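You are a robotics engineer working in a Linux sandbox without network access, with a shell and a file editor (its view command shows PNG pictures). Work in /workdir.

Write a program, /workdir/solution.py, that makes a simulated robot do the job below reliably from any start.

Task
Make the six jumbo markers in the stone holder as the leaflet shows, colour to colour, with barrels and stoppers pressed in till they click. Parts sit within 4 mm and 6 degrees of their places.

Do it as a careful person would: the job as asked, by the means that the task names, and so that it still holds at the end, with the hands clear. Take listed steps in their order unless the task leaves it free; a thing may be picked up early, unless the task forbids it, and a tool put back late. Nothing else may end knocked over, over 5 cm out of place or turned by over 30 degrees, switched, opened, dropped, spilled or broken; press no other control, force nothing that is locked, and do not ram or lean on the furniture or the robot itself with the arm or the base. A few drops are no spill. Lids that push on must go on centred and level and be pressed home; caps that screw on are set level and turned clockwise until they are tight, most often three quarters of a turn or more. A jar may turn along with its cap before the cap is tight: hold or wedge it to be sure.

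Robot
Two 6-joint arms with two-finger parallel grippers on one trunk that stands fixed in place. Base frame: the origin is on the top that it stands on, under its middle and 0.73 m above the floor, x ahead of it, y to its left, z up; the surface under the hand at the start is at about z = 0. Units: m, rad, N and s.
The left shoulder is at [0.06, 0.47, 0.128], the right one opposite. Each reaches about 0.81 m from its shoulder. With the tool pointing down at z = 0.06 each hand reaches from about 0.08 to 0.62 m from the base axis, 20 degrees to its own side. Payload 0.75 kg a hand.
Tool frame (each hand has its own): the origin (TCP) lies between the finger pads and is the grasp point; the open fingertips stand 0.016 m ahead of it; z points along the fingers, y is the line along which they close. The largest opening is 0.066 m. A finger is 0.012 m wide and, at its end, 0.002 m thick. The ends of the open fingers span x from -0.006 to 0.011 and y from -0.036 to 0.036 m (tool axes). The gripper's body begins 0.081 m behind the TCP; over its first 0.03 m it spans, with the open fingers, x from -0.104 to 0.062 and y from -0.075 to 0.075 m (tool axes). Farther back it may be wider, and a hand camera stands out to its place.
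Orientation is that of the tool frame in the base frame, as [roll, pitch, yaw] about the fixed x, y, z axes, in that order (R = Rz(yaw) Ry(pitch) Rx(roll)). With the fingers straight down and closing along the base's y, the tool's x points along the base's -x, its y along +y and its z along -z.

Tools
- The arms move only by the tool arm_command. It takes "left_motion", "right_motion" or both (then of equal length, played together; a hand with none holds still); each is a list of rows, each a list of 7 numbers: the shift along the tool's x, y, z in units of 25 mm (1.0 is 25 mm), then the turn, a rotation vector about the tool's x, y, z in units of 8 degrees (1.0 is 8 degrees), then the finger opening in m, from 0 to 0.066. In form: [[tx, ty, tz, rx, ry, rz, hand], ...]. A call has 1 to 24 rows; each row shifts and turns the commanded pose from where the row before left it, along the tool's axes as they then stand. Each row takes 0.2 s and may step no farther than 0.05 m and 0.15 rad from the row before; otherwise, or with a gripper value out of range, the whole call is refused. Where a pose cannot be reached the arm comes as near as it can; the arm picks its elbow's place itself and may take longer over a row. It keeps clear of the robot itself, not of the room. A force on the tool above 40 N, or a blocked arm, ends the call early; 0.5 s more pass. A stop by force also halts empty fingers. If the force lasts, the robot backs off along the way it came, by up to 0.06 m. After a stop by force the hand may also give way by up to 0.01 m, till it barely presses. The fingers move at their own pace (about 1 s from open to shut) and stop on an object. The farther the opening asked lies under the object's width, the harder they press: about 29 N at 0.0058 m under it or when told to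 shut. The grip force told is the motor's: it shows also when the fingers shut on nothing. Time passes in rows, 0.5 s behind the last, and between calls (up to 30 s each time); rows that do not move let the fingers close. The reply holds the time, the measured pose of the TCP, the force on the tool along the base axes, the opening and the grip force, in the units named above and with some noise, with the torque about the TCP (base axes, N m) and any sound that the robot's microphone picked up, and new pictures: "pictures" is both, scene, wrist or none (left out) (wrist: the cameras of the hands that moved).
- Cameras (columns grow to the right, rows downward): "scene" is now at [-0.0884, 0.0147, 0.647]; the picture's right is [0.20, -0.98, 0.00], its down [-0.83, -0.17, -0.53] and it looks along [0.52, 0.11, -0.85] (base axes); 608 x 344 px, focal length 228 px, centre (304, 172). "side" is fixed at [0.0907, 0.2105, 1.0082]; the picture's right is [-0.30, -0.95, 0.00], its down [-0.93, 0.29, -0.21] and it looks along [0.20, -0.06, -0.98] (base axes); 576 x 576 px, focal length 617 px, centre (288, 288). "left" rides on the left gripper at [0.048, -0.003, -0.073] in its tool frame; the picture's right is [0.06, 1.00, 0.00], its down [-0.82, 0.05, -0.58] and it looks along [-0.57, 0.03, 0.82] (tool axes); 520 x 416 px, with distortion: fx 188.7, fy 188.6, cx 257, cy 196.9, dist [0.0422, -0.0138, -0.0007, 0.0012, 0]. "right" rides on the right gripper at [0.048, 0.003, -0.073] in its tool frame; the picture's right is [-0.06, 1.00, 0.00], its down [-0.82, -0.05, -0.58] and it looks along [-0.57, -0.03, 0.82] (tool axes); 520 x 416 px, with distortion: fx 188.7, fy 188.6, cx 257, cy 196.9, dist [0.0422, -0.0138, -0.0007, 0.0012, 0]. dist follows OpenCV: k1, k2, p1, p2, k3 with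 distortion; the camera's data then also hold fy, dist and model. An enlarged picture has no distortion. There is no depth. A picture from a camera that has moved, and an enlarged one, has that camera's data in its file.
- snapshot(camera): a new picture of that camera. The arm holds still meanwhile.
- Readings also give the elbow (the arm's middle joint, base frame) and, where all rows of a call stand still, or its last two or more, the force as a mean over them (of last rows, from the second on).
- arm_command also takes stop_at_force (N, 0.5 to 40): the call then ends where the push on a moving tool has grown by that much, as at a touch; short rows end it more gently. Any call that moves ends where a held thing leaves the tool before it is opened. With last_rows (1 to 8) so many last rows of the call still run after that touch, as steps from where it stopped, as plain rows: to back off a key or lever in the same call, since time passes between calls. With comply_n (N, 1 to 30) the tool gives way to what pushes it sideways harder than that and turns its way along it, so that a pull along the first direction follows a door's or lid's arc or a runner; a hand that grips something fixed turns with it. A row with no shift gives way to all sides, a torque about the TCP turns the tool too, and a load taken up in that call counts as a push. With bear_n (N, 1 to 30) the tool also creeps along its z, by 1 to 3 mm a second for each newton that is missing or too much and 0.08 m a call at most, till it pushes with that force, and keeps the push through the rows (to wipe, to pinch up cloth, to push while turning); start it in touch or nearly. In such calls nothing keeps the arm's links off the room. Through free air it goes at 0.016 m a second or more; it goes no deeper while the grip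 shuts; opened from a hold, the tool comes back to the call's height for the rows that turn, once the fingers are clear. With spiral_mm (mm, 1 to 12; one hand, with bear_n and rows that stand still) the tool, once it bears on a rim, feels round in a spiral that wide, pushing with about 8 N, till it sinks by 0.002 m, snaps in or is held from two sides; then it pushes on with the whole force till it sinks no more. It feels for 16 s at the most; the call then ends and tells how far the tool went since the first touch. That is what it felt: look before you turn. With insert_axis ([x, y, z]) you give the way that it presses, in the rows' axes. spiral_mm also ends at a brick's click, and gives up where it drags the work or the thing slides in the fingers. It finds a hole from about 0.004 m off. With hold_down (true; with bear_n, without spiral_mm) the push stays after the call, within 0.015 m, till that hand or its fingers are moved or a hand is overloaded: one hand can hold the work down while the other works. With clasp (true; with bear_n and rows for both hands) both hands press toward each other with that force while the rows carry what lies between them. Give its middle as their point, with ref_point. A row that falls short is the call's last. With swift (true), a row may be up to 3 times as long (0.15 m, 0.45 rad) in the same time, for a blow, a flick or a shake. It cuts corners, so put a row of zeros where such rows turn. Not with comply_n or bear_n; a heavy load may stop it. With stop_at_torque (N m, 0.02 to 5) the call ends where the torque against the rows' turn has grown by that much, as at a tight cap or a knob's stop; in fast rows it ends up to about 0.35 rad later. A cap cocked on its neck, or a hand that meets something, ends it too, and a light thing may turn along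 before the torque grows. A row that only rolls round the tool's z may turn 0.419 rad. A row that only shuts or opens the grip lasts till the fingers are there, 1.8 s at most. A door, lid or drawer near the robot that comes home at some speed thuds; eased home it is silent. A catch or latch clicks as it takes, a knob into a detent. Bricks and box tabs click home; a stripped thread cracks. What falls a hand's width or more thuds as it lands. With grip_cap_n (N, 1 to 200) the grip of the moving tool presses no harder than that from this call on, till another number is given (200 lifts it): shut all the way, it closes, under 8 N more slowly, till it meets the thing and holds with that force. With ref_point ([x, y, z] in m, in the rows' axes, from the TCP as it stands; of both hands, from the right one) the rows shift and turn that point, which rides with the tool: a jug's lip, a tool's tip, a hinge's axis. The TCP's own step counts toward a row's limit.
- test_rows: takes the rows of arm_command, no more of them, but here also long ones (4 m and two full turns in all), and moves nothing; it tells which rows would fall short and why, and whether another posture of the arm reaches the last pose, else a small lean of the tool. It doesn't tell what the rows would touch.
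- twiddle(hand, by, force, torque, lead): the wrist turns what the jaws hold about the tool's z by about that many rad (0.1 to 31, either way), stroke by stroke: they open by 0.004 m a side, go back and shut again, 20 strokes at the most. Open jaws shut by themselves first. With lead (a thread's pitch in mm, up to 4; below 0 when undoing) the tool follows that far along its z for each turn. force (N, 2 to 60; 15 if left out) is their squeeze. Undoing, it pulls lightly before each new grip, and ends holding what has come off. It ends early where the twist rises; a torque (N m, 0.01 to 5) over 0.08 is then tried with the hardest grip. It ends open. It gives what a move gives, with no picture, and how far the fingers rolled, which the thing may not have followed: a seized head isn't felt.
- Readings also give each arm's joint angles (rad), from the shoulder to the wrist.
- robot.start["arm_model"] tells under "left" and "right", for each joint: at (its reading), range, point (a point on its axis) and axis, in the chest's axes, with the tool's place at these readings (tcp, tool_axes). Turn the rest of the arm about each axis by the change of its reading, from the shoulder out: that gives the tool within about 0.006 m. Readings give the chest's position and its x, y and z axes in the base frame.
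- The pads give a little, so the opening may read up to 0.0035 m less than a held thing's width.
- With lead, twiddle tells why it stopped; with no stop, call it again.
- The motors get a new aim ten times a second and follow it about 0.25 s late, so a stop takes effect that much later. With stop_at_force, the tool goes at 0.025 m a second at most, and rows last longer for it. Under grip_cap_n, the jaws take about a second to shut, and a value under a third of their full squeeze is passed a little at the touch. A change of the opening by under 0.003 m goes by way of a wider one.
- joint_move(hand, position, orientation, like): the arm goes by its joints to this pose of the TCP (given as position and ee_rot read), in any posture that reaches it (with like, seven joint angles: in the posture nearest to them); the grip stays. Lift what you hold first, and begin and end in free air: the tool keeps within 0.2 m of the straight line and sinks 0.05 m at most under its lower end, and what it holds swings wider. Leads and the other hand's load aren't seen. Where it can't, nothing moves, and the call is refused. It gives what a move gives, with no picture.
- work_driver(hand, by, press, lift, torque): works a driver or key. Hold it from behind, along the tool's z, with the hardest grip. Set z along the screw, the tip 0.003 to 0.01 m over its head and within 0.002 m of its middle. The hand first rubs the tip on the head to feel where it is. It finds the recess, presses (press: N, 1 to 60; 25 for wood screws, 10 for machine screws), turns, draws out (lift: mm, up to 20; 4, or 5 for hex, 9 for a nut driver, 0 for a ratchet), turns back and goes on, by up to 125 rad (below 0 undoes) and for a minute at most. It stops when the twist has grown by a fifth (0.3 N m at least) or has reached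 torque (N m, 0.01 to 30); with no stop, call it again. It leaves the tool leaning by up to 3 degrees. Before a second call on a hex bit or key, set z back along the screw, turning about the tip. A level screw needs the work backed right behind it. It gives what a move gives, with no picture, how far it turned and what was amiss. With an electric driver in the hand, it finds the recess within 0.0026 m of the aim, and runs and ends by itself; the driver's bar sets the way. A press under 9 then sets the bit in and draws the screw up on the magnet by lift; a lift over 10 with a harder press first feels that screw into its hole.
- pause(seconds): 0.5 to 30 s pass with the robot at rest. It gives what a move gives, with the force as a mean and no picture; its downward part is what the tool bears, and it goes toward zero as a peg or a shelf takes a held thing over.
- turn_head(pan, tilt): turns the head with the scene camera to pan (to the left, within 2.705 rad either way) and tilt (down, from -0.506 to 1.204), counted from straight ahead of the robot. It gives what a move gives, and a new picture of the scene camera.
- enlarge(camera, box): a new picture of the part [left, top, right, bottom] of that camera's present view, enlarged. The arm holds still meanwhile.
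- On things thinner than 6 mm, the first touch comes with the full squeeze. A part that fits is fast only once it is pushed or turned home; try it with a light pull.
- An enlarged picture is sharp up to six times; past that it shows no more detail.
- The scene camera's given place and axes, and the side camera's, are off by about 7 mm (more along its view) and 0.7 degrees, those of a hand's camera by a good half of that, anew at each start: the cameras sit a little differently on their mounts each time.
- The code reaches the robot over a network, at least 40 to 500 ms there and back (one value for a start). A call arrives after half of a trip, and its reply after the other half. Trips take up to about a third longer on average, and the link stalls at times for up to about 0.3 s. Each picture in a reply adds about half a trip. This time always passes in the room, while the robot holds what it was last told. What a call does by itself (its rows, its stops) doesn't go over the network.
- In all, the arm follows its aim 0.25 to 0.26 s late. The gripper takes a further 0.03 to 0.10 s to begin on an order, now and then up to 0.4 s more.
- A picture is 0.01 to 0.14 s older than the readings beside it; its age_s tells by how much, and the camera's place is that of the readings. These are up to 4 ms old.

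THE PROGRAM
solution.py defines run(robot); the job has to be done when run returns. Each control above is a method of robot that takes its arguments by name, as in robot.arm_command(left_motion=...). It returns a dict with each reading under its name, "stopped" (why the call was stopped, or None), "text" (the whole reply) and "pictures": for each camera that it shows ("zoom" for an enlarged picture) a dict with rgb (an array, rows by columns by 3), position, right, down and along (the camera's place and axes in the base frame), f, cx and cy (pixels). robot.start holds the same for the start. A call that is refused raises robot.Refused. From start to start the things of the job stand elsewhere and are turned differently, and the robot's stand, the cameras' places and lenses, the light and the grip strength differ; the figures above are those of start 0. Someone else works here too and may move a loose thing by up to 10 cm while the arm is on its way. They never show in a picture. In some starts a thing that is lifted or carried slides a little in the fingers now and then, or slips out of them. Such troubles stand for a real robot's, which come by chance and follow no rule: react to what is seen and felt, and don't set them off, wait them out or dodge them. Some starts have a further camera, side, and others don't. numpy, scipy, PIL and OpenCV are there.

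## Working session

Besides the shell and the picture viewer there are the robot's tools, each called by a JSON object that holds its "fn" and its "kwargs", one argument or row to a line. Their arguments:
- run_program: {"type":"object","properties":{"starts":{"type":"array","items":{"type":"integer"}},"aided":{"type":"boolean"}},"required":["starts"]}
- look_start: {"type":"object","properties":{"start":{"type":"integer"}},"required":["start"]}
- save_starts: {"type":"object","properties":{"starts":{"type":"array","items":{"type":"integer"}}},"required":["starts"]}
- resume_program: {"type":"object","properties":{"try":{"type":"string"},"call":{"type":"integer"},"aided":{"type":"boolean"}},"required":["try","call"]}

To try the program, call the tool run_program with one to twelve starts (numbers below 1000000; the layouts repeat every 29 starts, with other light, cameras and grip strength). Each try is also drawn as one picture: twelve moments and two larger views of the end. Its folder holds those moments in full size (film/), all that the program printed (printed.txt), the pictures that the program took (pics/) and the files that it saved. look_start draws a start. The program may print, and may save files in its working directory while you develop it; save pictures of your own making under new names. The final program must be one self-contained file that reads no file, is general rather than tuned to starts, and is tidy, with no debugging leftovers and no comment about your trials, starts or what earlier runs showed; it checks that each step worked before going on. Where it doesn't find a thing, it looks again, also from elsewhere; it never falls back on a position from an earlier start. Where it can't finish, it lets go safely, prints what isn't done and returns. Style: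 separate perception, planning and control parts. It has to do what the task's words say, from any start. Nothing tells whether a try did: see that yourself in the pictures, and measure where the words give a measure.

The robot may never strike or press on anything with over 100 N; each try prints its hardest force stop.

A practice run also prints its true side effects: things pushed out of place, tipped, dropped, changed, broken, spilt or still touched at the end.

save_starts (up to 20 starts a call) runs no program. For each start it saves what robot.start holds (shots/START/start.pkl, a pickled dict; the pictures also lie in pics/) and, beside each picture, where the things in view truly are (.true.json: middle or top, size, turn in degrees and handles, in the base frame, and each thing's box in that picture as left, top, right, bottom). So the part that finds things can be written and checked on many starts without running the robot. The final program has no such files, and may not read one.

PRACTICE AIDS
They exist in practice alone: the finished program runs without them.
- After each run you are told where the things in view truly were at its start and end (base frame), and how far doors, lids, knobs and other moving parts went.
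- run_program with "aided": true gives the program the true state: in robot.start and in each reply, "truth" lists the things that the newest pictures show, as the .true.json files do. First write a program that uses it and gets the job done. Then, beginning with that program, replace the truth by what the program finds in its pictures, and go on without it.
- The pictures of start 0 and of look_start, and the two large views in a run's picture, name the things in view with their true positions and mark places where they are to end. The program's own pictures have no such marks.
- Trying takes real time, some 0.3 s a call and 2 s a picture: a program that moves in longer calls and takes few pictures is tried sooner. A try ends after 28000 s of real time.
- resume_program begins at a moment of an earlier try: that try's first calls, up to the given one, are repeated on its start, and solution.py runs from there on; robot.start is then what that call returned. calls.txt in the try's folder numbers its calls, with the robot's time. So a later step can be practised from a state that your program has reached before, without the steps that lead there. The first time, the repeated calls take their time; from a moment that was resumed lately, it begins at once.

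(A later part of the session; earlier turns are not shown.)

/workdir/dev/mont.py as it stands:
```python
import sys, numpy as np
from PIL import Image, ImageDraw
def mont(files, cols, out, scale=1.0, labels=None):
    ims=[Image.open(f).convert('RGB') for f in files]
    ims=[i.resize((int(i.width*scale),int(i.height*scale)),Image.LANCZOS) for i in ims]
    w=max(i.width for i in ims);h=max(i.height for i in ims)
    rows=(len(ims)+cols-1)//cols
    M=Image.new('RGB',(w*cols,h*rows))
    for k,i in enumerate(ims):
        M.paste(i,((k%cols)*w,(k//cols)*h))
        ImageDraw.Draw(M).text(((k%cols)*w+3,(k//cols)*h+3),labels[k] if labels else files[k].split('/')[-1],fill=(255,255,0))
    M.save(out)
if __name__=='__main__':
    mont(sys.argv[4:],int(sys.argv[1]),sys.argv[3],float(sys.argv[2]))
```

```bash
cd /workdir; ls; wc -l src/* dev/*
```

```text
__pycache__
dev
pics
runs
shots
solution.py
src
start0
     77 src/a_geom.py
    103 src/b_model.py
    332 src/c_vision.py
    139 src/e_arm.py
     12 dev/an1.py
     16 dev/an2.py
     24 dev/an3.py
     41 dev/an4.py
     13 dev/an5.py
     26 dev/an6.py
     29 dev/an7.py
     16 dev/an8.py
     10 dev/an9.py
     48 dev/base.py
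      3 dev/build.sh
     34 dev/dbg.py
     50 dev/hand0.py
     32 dev/kin.py
      2 dev/load.py
   8369 dev/m1.png
   2981 dev/m2.png
     14 dev/mont.py
     83 dev/vis0.py
     24 dev/x1.py
  12478 total
```

```bash
cd /workdir; cat src/a_geom.py src/b_model.py src/c_vision.py
```

```text
"""Assemble six jumbo markers in the stone holder: barrels, then ink cores, then stoppers."""
from dataclasses import dataclass, field, replace

import cv2
import numpy as np
from scipy.spatial.transform import Rotation

# ======================================================================================
# Geometry helpers
# ======================================================================================

UP = np.array([0.0, 0.0, 1.0])


def unit(v):
    return v / max(np.linalg.norm(v), 1e-12)


def turn(rotvec):
    """Rotation matrix of a rotation vector."""
    x, y, z = rotvec
    angle = np.sqrt(x * x + y * y + z * z)
    if angle < 1e-12:
        return np.eye(3)
    k = np.array([[0.0, -z, y], [z, 0.0, -x], [-y, x, 0.0]]) / angle
    return np.eye(3) + np.sin(angle) * k + (1.0 - np.cos(angle)) * k @ k


def rotvec_of(matrix):
    return Rotation.from_matrix(matrix).as_rotvec()


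def turn_onto(a, b):
    """The smallest rotation that takes direction a to direction b."""
    axis = np.cross(a, b)
    return turn(unit(axis) * np.arctan2(np.linalg.norm(axis), a @ b))


def wrap(angle):
    return (angle + np.pi) % (2 * np.pi) - np.pi


class Pose:
    """A rigid transform: position p and rotation R."""

    def __init__(self, p=(0.0, 0.0, 0.0), R=None):
        self.p = np.array(p, float)
        self.R = np.eye(3) if R is None else np.array(R, float)

    def __matmul__(self, other):
        return Pose(self.p + self.R @ other.p, self.R @ other.R)

    def __call__(self, points):
        return np.asarray(points) @ self.R.T + self.p

    def inverse(self):
        return Pose(-self.R.T @ self.p, self.R.T)

    def shifted(self, shift):
        return Pose(self.p + shift, self.R)

    def turned(self, R, about):
        return Pose(about + R @ (self.p - about), R @ self.R)

    @property
    def axis(self):
        return self.R[:, 2]

    @property
    def yaw(self):
        return np.arctan2(self.R[1, 0], self.R[0, 0])


def on_table(x, y, yaw=0.0):
    return Pose((x, y, 0.0), turn(UP * yaw))


# ======================================================================================
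# The things of the job
# ======================================================================================

COLOURS = ("red", "orange", "yellow", "green", "blue", "purple")
DARK, PALE = 6, 7  # kinds of outline beside the six paints: darker inside, greyer inside
OWN = -1           # stands for the paint of the part itself


@dataclass(frozen=True)
class Piece:
    """A convex solid of revolution: (radius, height) corners from the top down."""
    corners: tuple
    look: int = OWN
    ends: tuple = (True, True)  # whether its top and bottom rims show as outlines


@dataclass(frozen=True)
class Shape:
    """A part's form, with heights counted from its top."""
    name: str
    length: float
    radius: float
    pieces: tuple
    bore: float = 0.0


CAP = Shape("cap", 0.012, 0.0119, (Piece(((0.0119, 0.0), (0.0119, -0.012))),), bore=0.0069)
BARREL = Shape("barrel", 0.130, 0.0095, (Piece(((0.0095, 0.0), (0.0095, -0.100))),), bore=0.0069)
CORE = Shape("ink core", 0.085, 0.006, (
    Piece(((0.005, 0.0), (0.0058, -0.001), (0.0058, -0.020))),
    Piece(((0.006, -0.020), (0.006, -0.065)), PALE, (False, False)),
    Piece(((0.0058, -0.065), (0.0058, -0.084), (0.005, -0.085)), OWN, (False, True))))
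STOPPER = Shape("stopper", 0.021, 0.0095, (
    Piece(((0.008, 0.0), (0.0095, -0.0015), (0.0095, -0.012))),
    Piece(((0.0065, -0.012), (0.0065, -0.021)), OWN, (False, True))))


@dataclass(eq=False)
class Block:
    """The holder or a rack: a box on the table with a grid of holes in its top."""
    name: str
    size: tuple
    holes: np.ndarray
    hole_radius: float
    pose: Pose = None

    def hole(self, index, height=None):
        return self.pose(np.r_[self.holes[index], self.size[2] if height is None else height])


@dataclass(eq=False)
class Part:
    """A cap, barrel, core or stopper. Its pose is that of its top, with z up along it."""
    shape: Shape
    colour: int
    block: Block = None   # the block that it stands in; without one, local is in the base frame
    hole: int = None
    local: Pose = None    # None while it is held or has not been found

    @property
    def name(self):
        return f"{COLOURS[self.colour]} {self.shape.name}"

    @property
    def pose(self):
        return self.block.pose @ self.local if self.block else self.local

    def stand_in(self, block, hole, top):
        self.block, self.hole, self.local = block, hole, Pose(np.r_[block.holes[hole], top])


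def grid(columns, rows, pitch):
    return np.array([((i - (columns - 1) / 2) * pitch, (j - (rows - 1) / 2) * pitch)
                     for j in range(rows) for i in range(columns)])


CAP_TOP = 0.052
RACKED_TOP = {BARREL: 0.136, CORE: 0.089}


class World:
    """What is known of where everything is."""

    def __init__(self):
        self.holder = Block("holder", (0.27, 0.08, 0.04), grid(6, 1, 0.042), 0.0)
        self.racks = {BARREL: Block("barrel rack", (0.144, 0.096, 0.036), grid(3, 2, 0.048), 0.007),
                      CORE: Block("core rack", (0.144, 0.192, 0.026), grid(3, 4, 0.048), 0.007)}
        self.parts = {(shape, colour): Part(shape, colour)
                      for shape in (CAP, BARREL, CORE, STOPPER) for colour in range(6)}

    @property
    def blocks(self):
        return [self.holder, *self.racks.values()]

    def located(self):
        return [part for part in self.parts.values() if part.local is not None]

    def free_holes(self, block):
        taken = {part.hole for part in self.located() if part.block is block}
        return [i for i in range(len(block.holes)) if i not in taken]


# ======================================================================================
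# Perception: fitting outlines to pictures
# ======================================================================================

# Lowest hue, highest hue and least saturation of each paint.
PAINTS = ((-12, 16, 0.70), (17, 32, 0.77), (37, 62, 0.70),
          (80, 145, 0.48), (210, 243, 0.48), (255, 320, 0.50))
TIP = 0.016  # how far the fingertips stand ahead of the grip's origin


def soft(x, width):
    return np.clip(x / width + 0.5, 0.0, 1.0)


class View:
    """An undistorted picture, its camera, and how much each pixel looks like each kind."""

    def __init__(self, picture):
        self.rgb = picture["rgb"].astype(np.float32)
        self.height, self.width = self.rgb.shape[:2]
        self.f = picture["f"]
        self.centre = np.array([picture["cx"], picture["cy"]]) - 0.5
        axes = np.column_stack([picture["right"], picture["down"], picture["along"]])
        self.stated = Pose(picture["position"], Rotation.from_matrix(axes).as_matrix())
        hsv = cv2.cvtColor(cv2.GaussianBlur(self.rgb, (0, 0), 0.7) / 255, cv2.COLOR_RGB2HSV)
        hue, saturation, value = cv2.split(hsv)
        maps = [soft((high - low) / 2 - np.abs((hue - (low + high) / 2 + 180) % 360 - 180), 3)
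                * soft(saturation - least, 0.08) * soft(value - 0.055, 0.03)
                for low, high, least in PAINTS]
        self.maps = np.array(maps + [value, soft(0.33 - saturation, 0.1)], np.float32)
        self.masked = np.zeros(self.rgb.shape[:2], np.uint8)  # pixels that the fingers cover

    def pixels(self, camera, points):
        local = (points - camera.p) @ camera.R
        return local[..., :2] / np.maximum(local[..., 2:], 1e-3) * self.f + self.centre

    def inside(self, pixels, margin=3):
        return ((pixels > margin) & (pixels < np.array([self.width, self.height]) - 1 - margin)).all(-1)

    def lookup(self, image, pixels, layer=None):
        column = np.clip(np.rint(pixels[..., 0]), 0, self.width - 1).astype(int)
        row = np.clip(np.rint(pixels[..., 1]), 0, self.height - 1).astype(int)
        return image[row, column] if layer is None else image[layer, row, column]

    def shows(self, camera, points):
        pixels = self.pixels(camera, points)
        ahead = (points - camera.p) @ camera.axis > 0.02
        return ahead & self.inside(pixels) & (self.lookup(self.masked, pixels) == 0)

    def at_height(self, camera, pixels, height):
        """Where the rays through these pixels meet a level plane."""
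        rays = np.c_[(np.atleast_2d(pixels) - self.centre) / self.f, np.ones(len(np.atleast_2d(pixels)))]
        rays = rays @ camera.R.T
        return camera.p + rays * ((height - camera.p[2]) / np.minimum(rays[:, 2:], -1e-3))


class Outline:
    """Points on expected edges, with tangents, outward directions, kinds and owners."""

    def __init__(self, strokes=()):
        strokes = [s for s in strokes if len(s[0])]
        self.points, self.tangents, self.outward = (
            np.vstack([s[i] for s in strokes]) if strokes else np.zeros((0, 3)) for i in range(3))
        counts = [len(s[0]) for s in strokes]
        self.kinds = np.repeat([s[3] for s in strokes], counts).astype(int)
        self.owners = np.repeat(np.array([s[4] for s in strokes], object), counts)

    def __len__(self):
        return len(self.points)

    def __getitem__(self, which):
        chosen = Outline()
        for name, values in vars(self).items():
            setattr(chosen, name, values[which])
        return chosen


def arc(centre, e1, e2, radius, start, end, count):
    angles = (start + (np.arange(count) + 0.5) / max(count, 1) * (end - start))[:, None]
    radial = np.cos(angles) * e1 + np.sin(angles) * e2
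    return centre + radius * radial, np.cos(angles) * e2 - np.sin(angles) * e1, radial


def segment(a, b, outward, count):
    steps = ((np.arange(count) + 0.5) / max(count, 1))[:, None]
    return a + steps * (b - a), np.tile(unit(b - a), (count, 1)), np.tile(outward, (count, 1))


def part_strokes(part, pose, eye, f):
    """The silhouette of a part seen from eye, and the rim of its bore."""
    axis, toward = pose.axis, eye - pose.p
    eye_height = toward @ axis
    eye_radius = max(np.linalg.norm(toward - eye_height * axis), 1e-6)
    e1 = unit(toward - eye_height * axis)
    e2 = np.cross(axis, e1)
    density = min(f / np.linalg.norm(toward) / 3.0, 900.0)
    strokes = []
    for piece in part.shape.pieces:
        kind = part.colour if piece.look == OWN else piece.look
        corners = piece.corners
        limits = [np.pi if eye_height > corners[0][1] else 0.0]  # each face shows up to this angle
        for (r0, z0), (r1, z1) in zip(corners, corners[1:]):
            slope = (r1 - r0) / (z0 - z1)
            limit = np.arccos(np.clip((r0 - slope * (eye_height - z0)) / eye_radius, -1, 1))
            limits.append(limit)
            if 0.2 < limit < np.pi - 0.2:
                seen = (z0 - z1) * eye_radius / np.linalg.norm(toward - axis * (z0 + z1) / 2)
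                for side in (1, -1):
                    radial = np.cos(limit) * e1 + side * np.sin(limit) * e2
                    strokes.append((*segment(pose.p + r0 * radial + z0 * axis, pose.p + r1 * radial + z1 * axis,
                                             radial, int(min(seen * density, 45))), kind, part))
        limits.append(np.pi if eye_height < corners[-1][1] else 0.0)
        for i, (radius, height) in enumerate(corners):
            if (i == 0 and not piece.ends[0]) or (i == len(corners) - 1 and not piece.ends[1]):
                continue
            count = int(round(abs(limits[i] - limits[i + 1]) * max(radius * density, 3.0)))
            for side in (1, -1):
                strokes.append((*arc(pose.p + height * axis, e1, side * e2, radius,
                                     limits[i], limits[i + 1], count), kind, part))
    if part.shape.bore and eye_height > 0.25 * eye_radius:
        count = max(12, int(2 * np.pi * part.shape.bore * density))
        strokes.append((*arc(pose.p, e1, e2, part.shape.bore, 0, 2 * np.pi, count), DARK, part))
    return strokes


def block_strokes(block, free_holes, eye, f):
    """The far edges of the grey holder, or the empty holes of a wooden rack."""
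    pose = block.pose
    if block.hole_radius:
        return [(*arc(block.hole(i), pose.R[:, 0], pose.R[:, 1], block.hole_radius, 0, 2 * np.pi, 16), DARK, block)
                for i in free_holes]
    corners = pose(np.array([(-1, -1, 2), (1, -1, 2), (1, 1, 2), (-1, 1, 2)]) * block.size / 2)
    strokes = []
    for a, b in zip(corners, np.roll(corners, -1, 0)):
        outward = unit(np.cross(b - a, UP))
        if (eye - a) @ outward < 0:
            strokes.append((*segment(a, b, outward, int(np.linalg.norm(b - a) / 0.005)), PALE, block))
    return strokes


def finger_strokes(opening):
    """The edges of both fingertips in the grip's frame."""
    strokes = []
    for side in (-1, 1):
        near, far, back, outer, outer_back = (
            np.array([x, side * (opening / 2 + y), TIP + z]) for x, y, z in (
                (0.0048, 0.0, 0.0), (-0.0048, 0.0, 0.0), (-0.0130, 0.0022, -0.02),
                (0.0048, 0.0015, 0.0), (0.0085, 0.0108, -0.02)))
        inward = np.array([0.0, -side, 0.0])
        strokes += [(*segment(near, far, inward, 12), DARK, None), (*segment(far, back, inward, 20), DARK, None),
                    (*segment(outer, outer_back, UP - inward, 24), DARK, None)]
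    return strokes


def mask_fingers(view, mount, opening):
    """Mark the pixels that the fingers cover; mount is the camera's pose in the grip's frame."""
    for side in (-1, 1):
        corners = np.array([(x, side * (opening / 2 + y), TIP + z) for x, y, z in (
            (0.006, -0.001, 0.001), (-0.006, -0.001, 0.001), (0.006, 0.003, 0.001), (-0.03, 0.003, -0.06),
            (0.017, 0.032, -0.055), (0.017, 0.09, -0.055), (-0.03, 0.09, -0.06))])
        cv2.fillConvexPoly(view.masked, cv2.convexHull(view.pixels(mount, corners).astype(np.int32)), 1)


def hidden(points, eye, solids, blocks=()):
    """Which points lie behind or within one of the (shape, pose) solids or the blocks."""
    covered = np.zeros(len(points), bool)
    for shape, pose in solids:
        start = (eye - pose.p) @ pose.R
        rays = (points - eye) @ pose.R
        for piece in shape.pieces:
            radius = max(r for r, _ in piece.corners) - 0.0004
            top, bottom = piece.corners[0][1] - 0.0015, piece.corners[-1][1] + 0.001
            a = np.maximum((rays[:, :2] ** 2).sum(1), 1e-12)
            b = rays[:, :2] @ start[:2]
            root = np.sqrt(np.maximum(b * b - a * (start[:2] @ start[:2] - radius ** 2), 0.0))
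            levels = (np.array([[top], [bottom]]) - start[2]) / (rays[:, 2] + 1e-12)
            enter = np.maximum((-b - root) / a, levels.min(0))
            leave = np.minimum((-b + root) / a, levels.max(0))
            covered |= (enter < leave) & (enter < 1.0) & (leave > 0.0)
    for block in blocks:
        half = np.array(block.size) / 2
        start = (eye - block.pose.p) @ block.pose.R - UP * half[2]
        rays = (points - eye) @ block.pose.R + 1e-12
        faces = np.array([(half - 0.0005 - start) / rays, (0.0005 - half - start) / rays])
        enter, leave = faces.min(0).max(1), faces.max(0).min(1)
        covered |= (enter < leave) & (enter < 1.0) & (leave > 0.0)
    return covered


def sample(image, pixels):
    pixels = pixels.astype(np.float32)
    return cv2.remap(image, pixels[..., 0], pixels[..., 1], cv2.INTER_LINEAR, borderMode=cv2.BORDER_REPLICATE)


def find_edges(view, camera, outline, reach):
    """Search across each outline point for its edge: the pixel found, the normal and whether it was found."""
    expected = view.pixels(camera, outline.points)
    along = view.pixels(camera, outline.points + 1e-4 * outline.tangents) - expected
    normals = np.c_[-along[:, 1], along[:, 0]] / (np.linalg.norm(along, axis=1, keepdims=True) + 1e-12)
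    outward = view.pixels(camera, outline.points + 1e-4 * outline.outward) - expected
    normals *= np.where((normals * outward).sum(1, keepdims=True) < 0, -1.0, 1.0)
    offsets = np.arange(-reach - 4, reach + 4.01, 0.5)
    rungs = expected[:, None] + offsets[None, :, None] * normals[:, None]
    colours = sample(view.rgb, rungs)
    likeness = np.zeros(colours.shape[:2], np.float32)
    for kind in np.unique(outline.kinds):
        likeness[outline.kinds == kind] = sample(view.maps[kind], rungs[outline.kinds == kind])

    middle = np.arange(8, len(offsets) - 8)
    before, after = colours[:, middle - 2], colours[:, middle + 2]
    contrast = np.linalg.norm(after - before, axis=2) / (np.linalg.norm(after + before, axis=2) / 2 + 20)
    inner, outer = likeness[:, middle - 5], likeness[:, middle + 5]
    fitting = np.where((outline.kinds == DARK)[:, None], 2.5 * (outer - inner) / (outer + 0.05), inner - outer)
    score = np.minimum(fitting, 1) * (fitting > 0.4) * contrast * np.exp(-0.5 * (offsets[middle] / reach) ** 2)
    best = middle[score.argmax(1)]

    rows, window = np.arange(len(best))[:, None], best[:, None] + np.arange(-4, 5)
    profile = colours[rows, window]
    slopes = np.einsum("ijk,ik->ij", np.diff(profile, axis=1), profile[:, -1] - profile[:, 0])
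    slopes = np.maximum(slopes - 0.15 * slopes.max(1, keepdims=True), 0)
    shift = offsets[best] + slopes @ (np.arange(-4, 4) + 0.5) * 0.5 / (slopes.sum(1) + 1e-9)
    found = expected + shift[:, None] * normals
    return found, normals, (score.max(1) > 0.04) & view.inside(found)


@dataclass
class Fit:
    """A camera pose that lays an outline on a picture's edges."""
    camera: Pose
    outline: Outline
    matched: np.ndarray      # per outline point: its edge was found where the pose puts it
    spread: np.ndarray = field(default_factory=lambda: np.eye(6))  # covariance of shift and turn

    def count(self, owner=None):
        return int(self.matched.sum() if owner is None else self.matched[self.outline.owners == owner].sum())

    def share(self, owner=None):
        expected = len(self.outline) if owner is None else (self.outline.owners == owner).sum()
        return self.count(owner) / max(expected, 1)


def fit_camera(view, camera, outline_from, slack, pivot=None, prior=None, reaches=(8, 5, 3, 2, 2)):
    """Move the camera until outline_from(camera) lies on the picture's edges.

    slack is how far (m, then rad about the pivot) the result is expected to lie from the prior pose.
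    """
    prior = prior or camera
    pivot = camera.p if pivot is None else pivot
    stiffness = 1.0 / np.repeat(slack, 6 // len(slack)) ** 2
    for reach in reaches:
        outline = outline_from(camera)
        if len(outline) < 8:
            return Fit(camera, outline, np.zeros(len(outline), bool))
        found, normals, valid = find_edges(view, camera, outline, reach)
        for _ in range(4):
            misses = ((found - view.pixels(camera, outline.points)) * normals).sum(1)
            local = (outline.points - camera.p) @ camera.R
            gradient = np.c_[normals, -(normals * local[:, :2]).sum(1) / local[:, 2]] * view.f / local[:, 2:]
            gradient = gradient @ camera.R.T
            jacobian = -np.c_[gradient, np.cross(outline.points - pivot, gradient)]
            weights = valid / (1 + (misses / (0.2 * reach)) ** 2) / 0.6 ** 2
            back = prior @ camera.inverse()
            pull = np.r_[back(pivot) - pivot, rotvec_of(back.R)]
            normal = jacobian.T @ (jacobian * weights[:, None]) + np.diag(stiffness)
            step = np.linalg.solve(normal, jacobian.T @ (weights * misses) + stiffness * pull)
            camera = camera.turned(turn(step[3:]), pivot).shifted(step[:3])
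    return Fit(camera, outline, valid & (np.abs(misses) < 1.0), np.linalg.inv(normal))


def best_shift(view, camera, outline, shifts, depth=0.003):
    """Of these shifts of the camera, the one that puts most paint inside the outline and least outside."""
    outline = outline[outline.kinds < DARK]
    outline = outline[::max(1, len(outline) // 150)]
    if not len(outline):
        return camera
    paints = np.array([cv2.blur(layer, (3, 3)) for layer in view.maps[:DARK]])
    score = np.zeros(len(shifts))
    for sign in (1, -1):
        pixels = view.pixels(camera, (outline.points - sign * depth * outline.outward)[None] - shifts[:, None])
        score += sign * (view.lookup(paints, pixels, outline.kinds[None]) * view.inside(pixels)).sum(1)
    return camera.shifted(shifts[np.argmax(score - 20 * np.linalg.norm(shifts, axis=1))])


def lattice(*spans_and_steps):
    axes = [np.arange(-round(span / step), round(span / step) + 1) * step for span, step in spans_and_steps]
    return np.stack(np.meshgrid(*axes, indexing="ij"), -1).reshape(-1, len(axes))


def world_outline(view, world, things, camera, also_hiding=()):
    """The visible outline of these parts and blocks."""
    strokes = []
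    for thing in things:
        if isinstance(thing, Block):
            strokes += block_strokes(thing, world.free_holes(thing), camera.p, view.f)
        elif view.inside(view.pixels(camera, thing.pose.p), -250):
            strokes += part_strokes(thing, thing.pose, camera.p, view.f)
    outline = Outline(strokes)
    outline = outline[view.shows(camera, outline.points)]
    solids = [(part.shape, part.pose) for part in world.located()] + list(also_hiding)
    return outline[~hidden(outline.points, camera.p, solids, [b for b in world.blocks if b.pose])]


def fit_mount(view, stated, opening):
    """The camera's pose in the grip's frame, from the fingertips in its picture."""
    outline = Outline(finger_strokes(opening))
    shifts = lattice((0.016, 0.001), (0.012, 0.001), (0.018, 0.002))
    light = np.log(view.maps[DARK] + 0.03)
    few = outline[::3]
    outside, inside = (view.lookup(light, view.pixels(stated, (few.points + d * few.outward)[None] - shifts[:, None]))
                       for d in (0.001, -0.001))
    start = stated.shifted(shifts[np.argmax(np.clip(outside - inside, -1, 0.7).sum(1))])
    return fit_camera(view, start, lambda camera: outline[view.shows(camera, outline.points)],
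                      (0.02, 0.002), reaches=(6, 4, 3, 2))


def fit_part(view, camera, part, pose, slack, visible=None, reaches=(12, 8, 5, 3, 2, 2)):
    """Fit one part's pose, starting from pose, in the frame in which the camera is given."""
    def outline_from(moved):
        outline = Outline(part_strokes(part, pose, moved.p, view.f))
        keep = view.inside(view.pixels(moved, outline.points))
        keep &= ~hidden(outline.points, moved.p, [(part.shape, pose)])
        if visible:
            keep &= visible((camera @ moved.inverse())(outline.points))
        return outline[keep]

    span = min(2 * slack[0], 0.014)
    start = best_shift(view, camera, outline_from(camera), lattice(*[(span, span / 6)] * 3), 0.0015)
    fit = fit_camera(view, start, outline_from, slack, pose.p, camera, reaches)
    moved = camera @ fit.camera.inverse() @ pose
    return Pose(moved.p, turn_onto(pose.axis, moved.axis) @ pose.R), fit
```

```bash
cd /workdir; cat src/e_arm.py dev/dbg.py dev/hand0.py dev/x1.py dev/build.sh dev/load.py
```

```text
# ======================================================================================
# Control: one arm
# ======================================================================================

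MOVING_JOINTS = [0, 1, 3, 4, 5, 6]
FRICTION = np.array([0.002, 0.012, 0.009, 0.004, 0.004, 0.004])  # rad by which a joint trails its aim
FULLY_OPEN = 0.066


class Chain:
    """An arm's kinematics in the base frame, as its readings count them."""

    def __init__(self, start, side):
        model = start["arm_model"][side]
        chest = Pose(start["chest position"], np.transpose(start["chest axes"]))
        self.at = np.array(model["at"])[MOVING_JOINTS]
        self.range = np.array(model["range"])[MOVING_JOINTS]
        self.points = chest(np.array(model["point"])[MOVING_JOINTS])
        self.axes = np.array([unit(chest.R @ a) for a in np.array(model["axis"])[MOVING_JOINTS]])
        self.tool = chest @ Pose(model["tcp"], Rotation.from_matrix(np.transpose(model["tool_axes"])).as_matrix())

    def frames(self, joints):
        """The tool's pose, and a point on and the direction of each joint's axis."""
        R, shift, points, axes = np.eye(3), np.zeros(3), [], []
        for point, axis, angle in zip(self.points, self.axes, joints - self.at):
            points.append(R @ point + shift)
            axes.append(R @ axis)
            R = R @ turn(axis * angle)
            shift = points[-1] - R @ point
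        return Pose(shift, R) @ self.tool, np.array(points), np.array(axes)

    def forward(self, joints):
        return self.frames(joints)[0]

    def jacobian(self, joints):
        tool, points, axes = self.frames(joints)
        return np.vstack([np.cross(axes, tool.p - points).T, axes.T])

    def inverse(self, pose, joints):
        joints = np.array(joints, float)
        for _ in range(25):
            tool = self.forward(joints)
            error = np.r_[pose.p - tool.p, rotvec_of(pose.R @ tool.R.T)]
            if np.abs(error).max() < 1e-5:
                break
            jacobian = self.jacobian(joints)
            step = np.linalg.solve(jacobian.T @ jacobian + 1e-6 * np.eye(6), jacobian.T @ error)
            joints += step * min(1.0, 0.4 / np.abs(step).max())
        return joints


def between(a, b, share):
    return Pose(a.p + share * (b.p - a.p), turn(share * rotvec_of(b.R @ a.R.T)) @ a.R)


def line(a, b, stride=0.035):
    """Poses from a (left out) to b, no farther apart than one row may step."""
    angle = np.linalg.norm(rotvec_of(b.R @ a.R.T))
    count = int(max(1, np.ceil(np.linalg.norm(b.p - a.p) / stride), np.ceil(angle / 0.13)))
    return [between(a, b, (i + 1) / count) for i in range(count)]


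class Arm:
    """Moves one arm. All its poses are those of the TCP as the readings count them."""

    def __init__(self, robot, side):
        self.robot, self.side = robot, side
        self.chain = Chain(robot.start, side)
        self.read(robot.start)
        self.aim = self.pose       # where the rows have left the commanded pose
        self.grip = FULLY_OPEN     # the opening that is asked for

    def read(self, reply):
        self.reply = reply
        self.pose = Pose(reply[f"{self.side}_position"],
                         Rotation.from_euler("xyz", reply[f"{self.side}_ee_rot"]).as_matrix())
        self.joints = np.array(reply[f"{self.side}_joint angles"])[MOVING_JOINTS]
        self.force = np.array(reply[f"{self.side}_ft_force"])
        self.opening = reply[f"{self.side}_grip_width"]

    def command(self, aims, **options):
        """Lead the commanded pose through these aims; return why it was stopped, or None."""
        rows = []
        for aim in aims:
            for pose in line(self.aim, aim, 0.048):
                step = self.aim.inverse() @ pose
                rows.append([*map(float, step.p / 0.025), *map(float, rotvec_of(step.R) / np.radians(8)), self.grip])
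                self.aim = pose
        for first in range(0, len(rows), 24):
            self.read(self.robot.arm_command(**{f"{self.side}_motion": rows[first:first + 24]}, **options))
            trace(self, rows, options)
            if self.reply["stopped"]:
                self.aim = self.pose
                return self.reply["stopped"]
        return None

    def set_grip(self, opening, **options):
        self.grip = float(opening)
        return self.command([self.aim], **options)

    def travel(self, *poses, stride=0.035):
        """Go through these poses in straight lines, to within the joints' friction."""
        aims = []
        for pose in poses:
            aims += line(aims[-1] if aims else self.aim, pose, stride)
        return self.command(aims)

    def senses(self, pose, onward):
        """The joints at this pose, and which way each turns when the tool goes on by onward."""
        joints = self.chain.inverse(pose, self.joints)
        return joints, np.where(self.chain.inverse(pose.shifted(onward), joints) < joints, -1.0, 1.0)

    def settle(self, pose, onward, tolerance=0.0004, point=(0.0, 0.0, 0.0)):
        """Bring the tool's point exactly to pose, with each joint's friction taken up for the move onward."""
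        joints, senses = self.senses(pose, onward)
        lead = senses * FRICTION
        for _ in range(5):
            behind = joints + lead - senses * (2 * FRICTION + 0.006)
            aims = line(self.aim, self.chain.forward(behind), 0.02)
            if self.command(aims + aims[-1:] + [self.chain.forward(joints + lead)] * 2):
                return False
            miss = self.pose(point) - pose(point)
            along = miss @ unit(onward)
            if np.linalg.norm(miss - along * unit(onward)) < tolerance and abs(along) < 3 * tolerance:
                return True
            lead = lead + joints - self.chain.inverse(self.pose, joints)
        return True

    def advance(self, shift, stride=0.008, **options):
        """Go on in a straight line from the present pose, keeping the joints' lead over it."""
        joints = self.chain.inverse(self.pose, self.joints)
        lead = self.chain.inverse(self.aim, joints) - joints
        aims = []
        for pose in line(self.pose, self.pose.shifted(shift), stride):
            joints = self.chain.inverse(pose, joints)
            aims.append(self.chain.forward(joints + lead))
        return self.command(aims, **options)


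import pickle
from PIL import Image
np.set_printoptions(precision=2, suppress=True, linewidth=200)
LOG=[]; PICS={}; VERB=[1]
def trace(arm,rows,options):
    r=arm.reply; LOG.append(dict(side=arm.side,aim=(arm.aim.p,arm.aim.R),opt=options,n=len(rows),r={k:v for k,v in r.items() if k not in('pictures',)}))
    extra=[l for l in r['text'].split('\n') if not l.startswith(('time','left_','right_','chest','head','left joints','right joints'))]
    if VERB[0]: print(f"   [{arm.side[0]} t={r['time']:.1f} n={len(rows)} p={arm.pose.p*1000} e={(arm.pose.p-arm.aim.p)*1000} f={arm.force} w={arm.opening*1000:.1f} gf={r[arm.side+'_gripper_force']}]",options or '',r['stopped'] or '',*extra)
def keep(name,pic,**kw):
    PICS[name]=dict(pic,**kw); Image.fromarray(pic['rgb']).save(name+'.png')
def saveall(): pickle.dump(LOG,open('log.pkl','wb')); pickle.dump(PICS,open('pics.pkl','wb'))
def draw(view,fits,k=2):
    im=cv2.resize(view.rgb.astype(np.uint8),None,fx=k,fy=k,interpolation=cv2.INTER_CUBIC)
    for f in fits:
        for u,m in zip(view.pixels(f.camera,f.outline.points),f.matched):
            if np.abs(u).max()<1e4: cv2.circle(im,tuple(((u+0.5)*k).astype(int)),1,(255,255,255) if m else (255,0,255),-1)
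    return im
def toolR(head,tilt):
    c,s=np.cos(head),np.sin(head); z=np.array([c*np.sin(tilt),s*np.sin(tilt),-np.cos(tilt)]); y=np.array([-s,c,0]); return np.column_stack([np.cross(y,z),y,z])
def truth_world(truth):
    w=World(); T={t['name']:t for t in truth}; h=T['stone marker holder']
    w.holder.pose=on_table(*h['centre'][:2],np.radians(h['yaw']))
    for c in range(6): w.parts[CAP,c].stand_in(w.holder,c,CAP_TOP)
    for shape,nm,slots in ((BARREL,'marker barrel',{4:3,0:4,2:5,1:0,5:1,3:2}),(CORE,'ink core',{2:6,4:7,0:8,5:9,3:10,1:11})):
        rack=w.racks[shape]; est=[]
        for c,i in slots.items():
            t=T.get(f'{COLOURS[c]} {nm}')
            if t: yaw=np.radians(t['yaw']); est.append(np.array(t['centre'][:2])-turn(UP*yaw)[:2,:2]@rack.holes[i])
            w.parts[shape,c].stand_in(rack,i,RACKED_TOP[shape])
        rack.pose=on_table(*np.mean(est,0),yaw)
    for c in range(6):
        t=T.get(f'{COLOURS[c]} end stopper')
        if t: w.parts[STOPPER,c].local=Pose([*t['centre'][:2],0.021])
    return w
GRIP=Pose((0.0029,0,0.0008))
class Hand(Arm):
    def __init__(s,robot,side,world):
        super().__init__(robot,side); s.world=world; s.raw=robot.start['pictures'][side]
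        s.mount=(s.pose@GRIP).inverse()@View(s.raw).stated; s.dp=np.zeros(3); s.dR=np.eye(3); s.held=None; s.k=0
    def true(s):
        g=s.pose@GRIP; return Pose(g.p+s.dp,s.dR@g.R)
    def reading(s,T): return Pose(T.p-s.dp,s.dR.T@T.R)@GRIP.inverse()
    def shot(s,name,zoom=1.8,cy=0):
        hw,hh=260/zoom,208/zoom; cy=max(cy,hh)
        pic=s.robot.enlarge(camera=s.side,box=[257-hw,cy-hh,257+hw,cy+hh])['pictures']['zoom']; s.k+=1; s.name=f'{s.side[0]}{s.k:02d}_{name}'
        keep(s.name,pic,p=s.pose.p,R=s.pose.R,w=s.opening,mount=(s.mount.p,s.mount.R)); return View(pic)
    def calibrate(s):
        v=s.shot('cal',2.2,170); f=fit_mount(v,s.mount,s.opening); s.mount=f.camera; print('mount',s.mount.p*1000,f.share())
    def look(s,things,name,span=0.02,held=True):
        v=s.shot(name); mask_fingers(v,s.mount,s.opening); fits=[]; hide=[]
        cam0=s.true()@s.mount
        if s.held:
            s.inhand,f=fit_part(v,s.mount,s.held,s.inhand,(0.003,0.05)); fits.append(f)
            print('  held',s.inhand.p*1000,'axis',np.degrees(np.arctan2(s.inhand.axis[:2],-s.inhand.axis[2])),f.count(),round(f.share(),2))
        def of(cam): return world_outline(v,s.world,things,cam,[(s.held.shape,cam@s.mount.inverse()@s.inhand)] if s.held else [])
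        cam=best_shift(v,cam0,of(cam0),lattice((span,span/10),(span,span/10),(span,span/4)))
        f=fit_camera(v,cam,of,(0.01,0.02),prior=cam0); fits.append(f)
        T=f.camera@s.mount.inverse(); g=s.pose@GRIP; s.dp=T.p-g.p; s.dR=T.R@g.R.T
        print('look',s.name,f.count(),round(f.share(),2),'dp',s.dp*1000,'dR',np.degrees(rotvec_of(s.dR)),'stated',(s.pose.inverse()@v.stated).p*1000)
        PICS[s.name].update(cam=(f.camera.p,f.camera.R),inhand=(s.inhand.p,s.inhand.R) if s.held else None)
        Image.fromarray(draw(v,fits)).save('d_'+s.name+'.png'); return v,f
    def head(s,p): return np.arctan2(p[1]-s.chain.points[0][1],p[0]-s.chain.points[0][0])
    def pick(s,part,tilt,depth,b=0.004,dh=0.0,opening=0.04,hover=0.03,things=None):
        R=toolR(s.head(part.pose.p)+dh,tilt)
        def G(): return Pose(part.pose.p-UP*depth-R[:,2]*(TIP-b),R)
        s.grip=opening; z=max(s.aim.p[2],0.2)
        A=s.reading(G()); s.travel(Pose([*s.aim.p[:2],z],s.aim.R),Pose([*A.p[:2],z],A.R),A.shifted(UP*(depth+hover)))
        things=things or [part.block]+[p for p in s.world.located() if p.block is part.block]
        s.look(things,'pick')
        s.settle(s.reading(G()).shifted(UP*(depth+0.008)),-UP*0.02,0.0007)
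        v,f=s.look(things,'pick',0.004)
        P,f=fit_part(v,f.camera,part,part.pose,(0.002,0.02),lambda X:v.shows(f.camera,X)); print('  own fit',(P.p-part.pose.p)*1000,P.axis,f.share())
        part.local=part.block.pose.inverse()@P if part.block else P
        s.advance(s.reading(G()).p-s.pose.p); print('  grasp miss',(s.true().p-G().p)*1000)
        s.set_grip(0.0); s.inhand=s.true().inverse()@part.pose; s.held=part; part.local=None; part.block=None
        print('  expect',s.inhand.p*1000,np.degrees(np.arctan2(s.inhand.axis[:2],-s.inhand.axis[2])))
    def over(s,point,tilt,dh=0.0):
        R=toolR(s.head(point)+dh,tilt); R=turn_onto(R@s.inhand.axis,UP)@R
        return s.reading(Pose(point+UP*s.held.shape.length-R@s.inhand.p,R))
    def tip(s): return (s.true()@s.inhand)([0,0,-s.held.shape.length])
    def tip_in_tool(s): return (GRIP@s.inhand)([0,0,-s.held.shape.length])
def far(robot,cam,P,k,name):
    c=robot.start['pictures'][cam]; v=View(c); u=v.pixels(v.stated,np.array(P,float)); hw,hh=v.width/2/k,v.height/2/k
    u=np.clip(u,[hw,hh],[v.width-hw,v.height-hh]); keep(name,robot.enlarge(camera=cam,box=[float(x) for x in (u[0]-hw,u[1]-hh,u[0]+hw,u[1]+hh)])['pictures']['zoom'])
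def run(robot):
    try: go(robot)
    finally: saveall()
def go(robot):
    w=truth_world(robot.start['truth']); L=Hand(robot,'left',w); L.calibrate()
    for c,tilt in ((0,0.3),(1,0.15)):
        part=w.parts[BARREL,c]; L.pick(part,tilt,0.016)
        L.advance(UP*0.05); L.travel(L.aim.shifted(UP*0.07))
        mouth=w.parts[CAP,c].pose.p; things=[w.holder]+[p for p in w.located() if p.block is w.holder]
        L.travel(L.over(mouth+UP*0.08,tilt)); L.travel(L.over(mouth+UP*0.025,tilt))
        far(robot,'scene',mouth+UP*0.07,4,f'sc{c}'); far(robot,'side',mouth+UP*0.07,4,f'sd{c}')
        L.look(things,'place')
        for i in range(2):
            L.settle(L.over(mouth+UP*0.004,tilt),-UP*0.03,point=L.tip_in_tool()); L.look(things,'place',0.003); print('  tip miss',(L.tip()-mouth)*1000)
        for i in range(6):
            L.advance(-UP*0.005); print('  tip',(L.tip()-mouth)*1000)
        L.look(things,'in',0.003)
        for i in range(6):
            L.command([L.aim.shifted(-UP*0.004)]); print('  tip',(L.tip()-mouth)*1000)
            if 'click' in L.reply['text']: break
        L.look(things,'in',0.003); far(robot,'scene',mouth+UP*0.07,4,f'sc{c}b')
        L.command([L.pose]); L.set_grip(0.035); L.held=None; L.advance(UP*0.04)
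        print([t for t in L.reply['truth'] if t['name']==f'{COLOURS[c]} marker barrel'])
        part.stand_in(w.holder,c,0.152)
#!/bin/bash
# usage: build.sh [extra files]   (no extras = final program)
cd /workdir; cat src/*.py "$@" > solution.py; python3 -m py_compile solution.py && wc -l solution.py
import glob as _g
for _f in sorted(_g.glob('/workdir/src/*.py'))+['/workdir/dev/dbg.py']: exec(compile(open(_f).read(),_f,'exec'))
```

```bash
cd /workdir; ls runs runs/007_start0 runs/007_start0/film shots/0 shots/0/pics; python3 dev/mont.py 2 1.3 dev/m1.png start0/pics/000_scene.png start0/pics/000_side.png start0/pics/000_left.png start0/pics/000_right.png
```

```text
runs:
003_start8
004_start0
005_start0
006_start0
007_start0

runs/007_start0:
calls.txt
d_l02_pick.png
d_l03_pick.png
d_l04_place.png
d_l05_place.png
d_l06_place.png
d_l07_in.png
d_l08_in.png
d_l09_pick.png
d_l10_pick.png
d_l11_place.png
d_l12_place.png
d_l13_place.png
d_l14_in.png
d_l15_in.png
film
film.png
l01_cal.png
l02_pick.png
l03_pick.png
l04_place.png
l05_place.png
l06_place.png
l07_in.png
l08_in.png
l09_pick.png
l10_pick.png
l11_place.png
l12_place.png
l13_place.png
l14_in.png
l15_in.png
log.pkl
pics
pics.pkl
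printed.txt
sc0.png
sc0b.png
sc1.png
sc1b.png
sd0.png
sd1.png
solution.py

runs/007_start0/film:
00_0s.png
01_13s.png
02_19s.png
03_31s.png
04_42s.png
05_53s.png
06_60s.png
07_73s.png
08_84s.png
09_96s.png
10_101s.png
11_111s.png

shots/0:
pics
start.pkl

shots/0/pics:
000_left.json
000_left.png
000_left.true.json
000_right.json
000_right.png
000_right.true.json
000_scene.json
000_scene.png
000_scene.true.json
000_side.json
000_side.png
000_side.true.json
```

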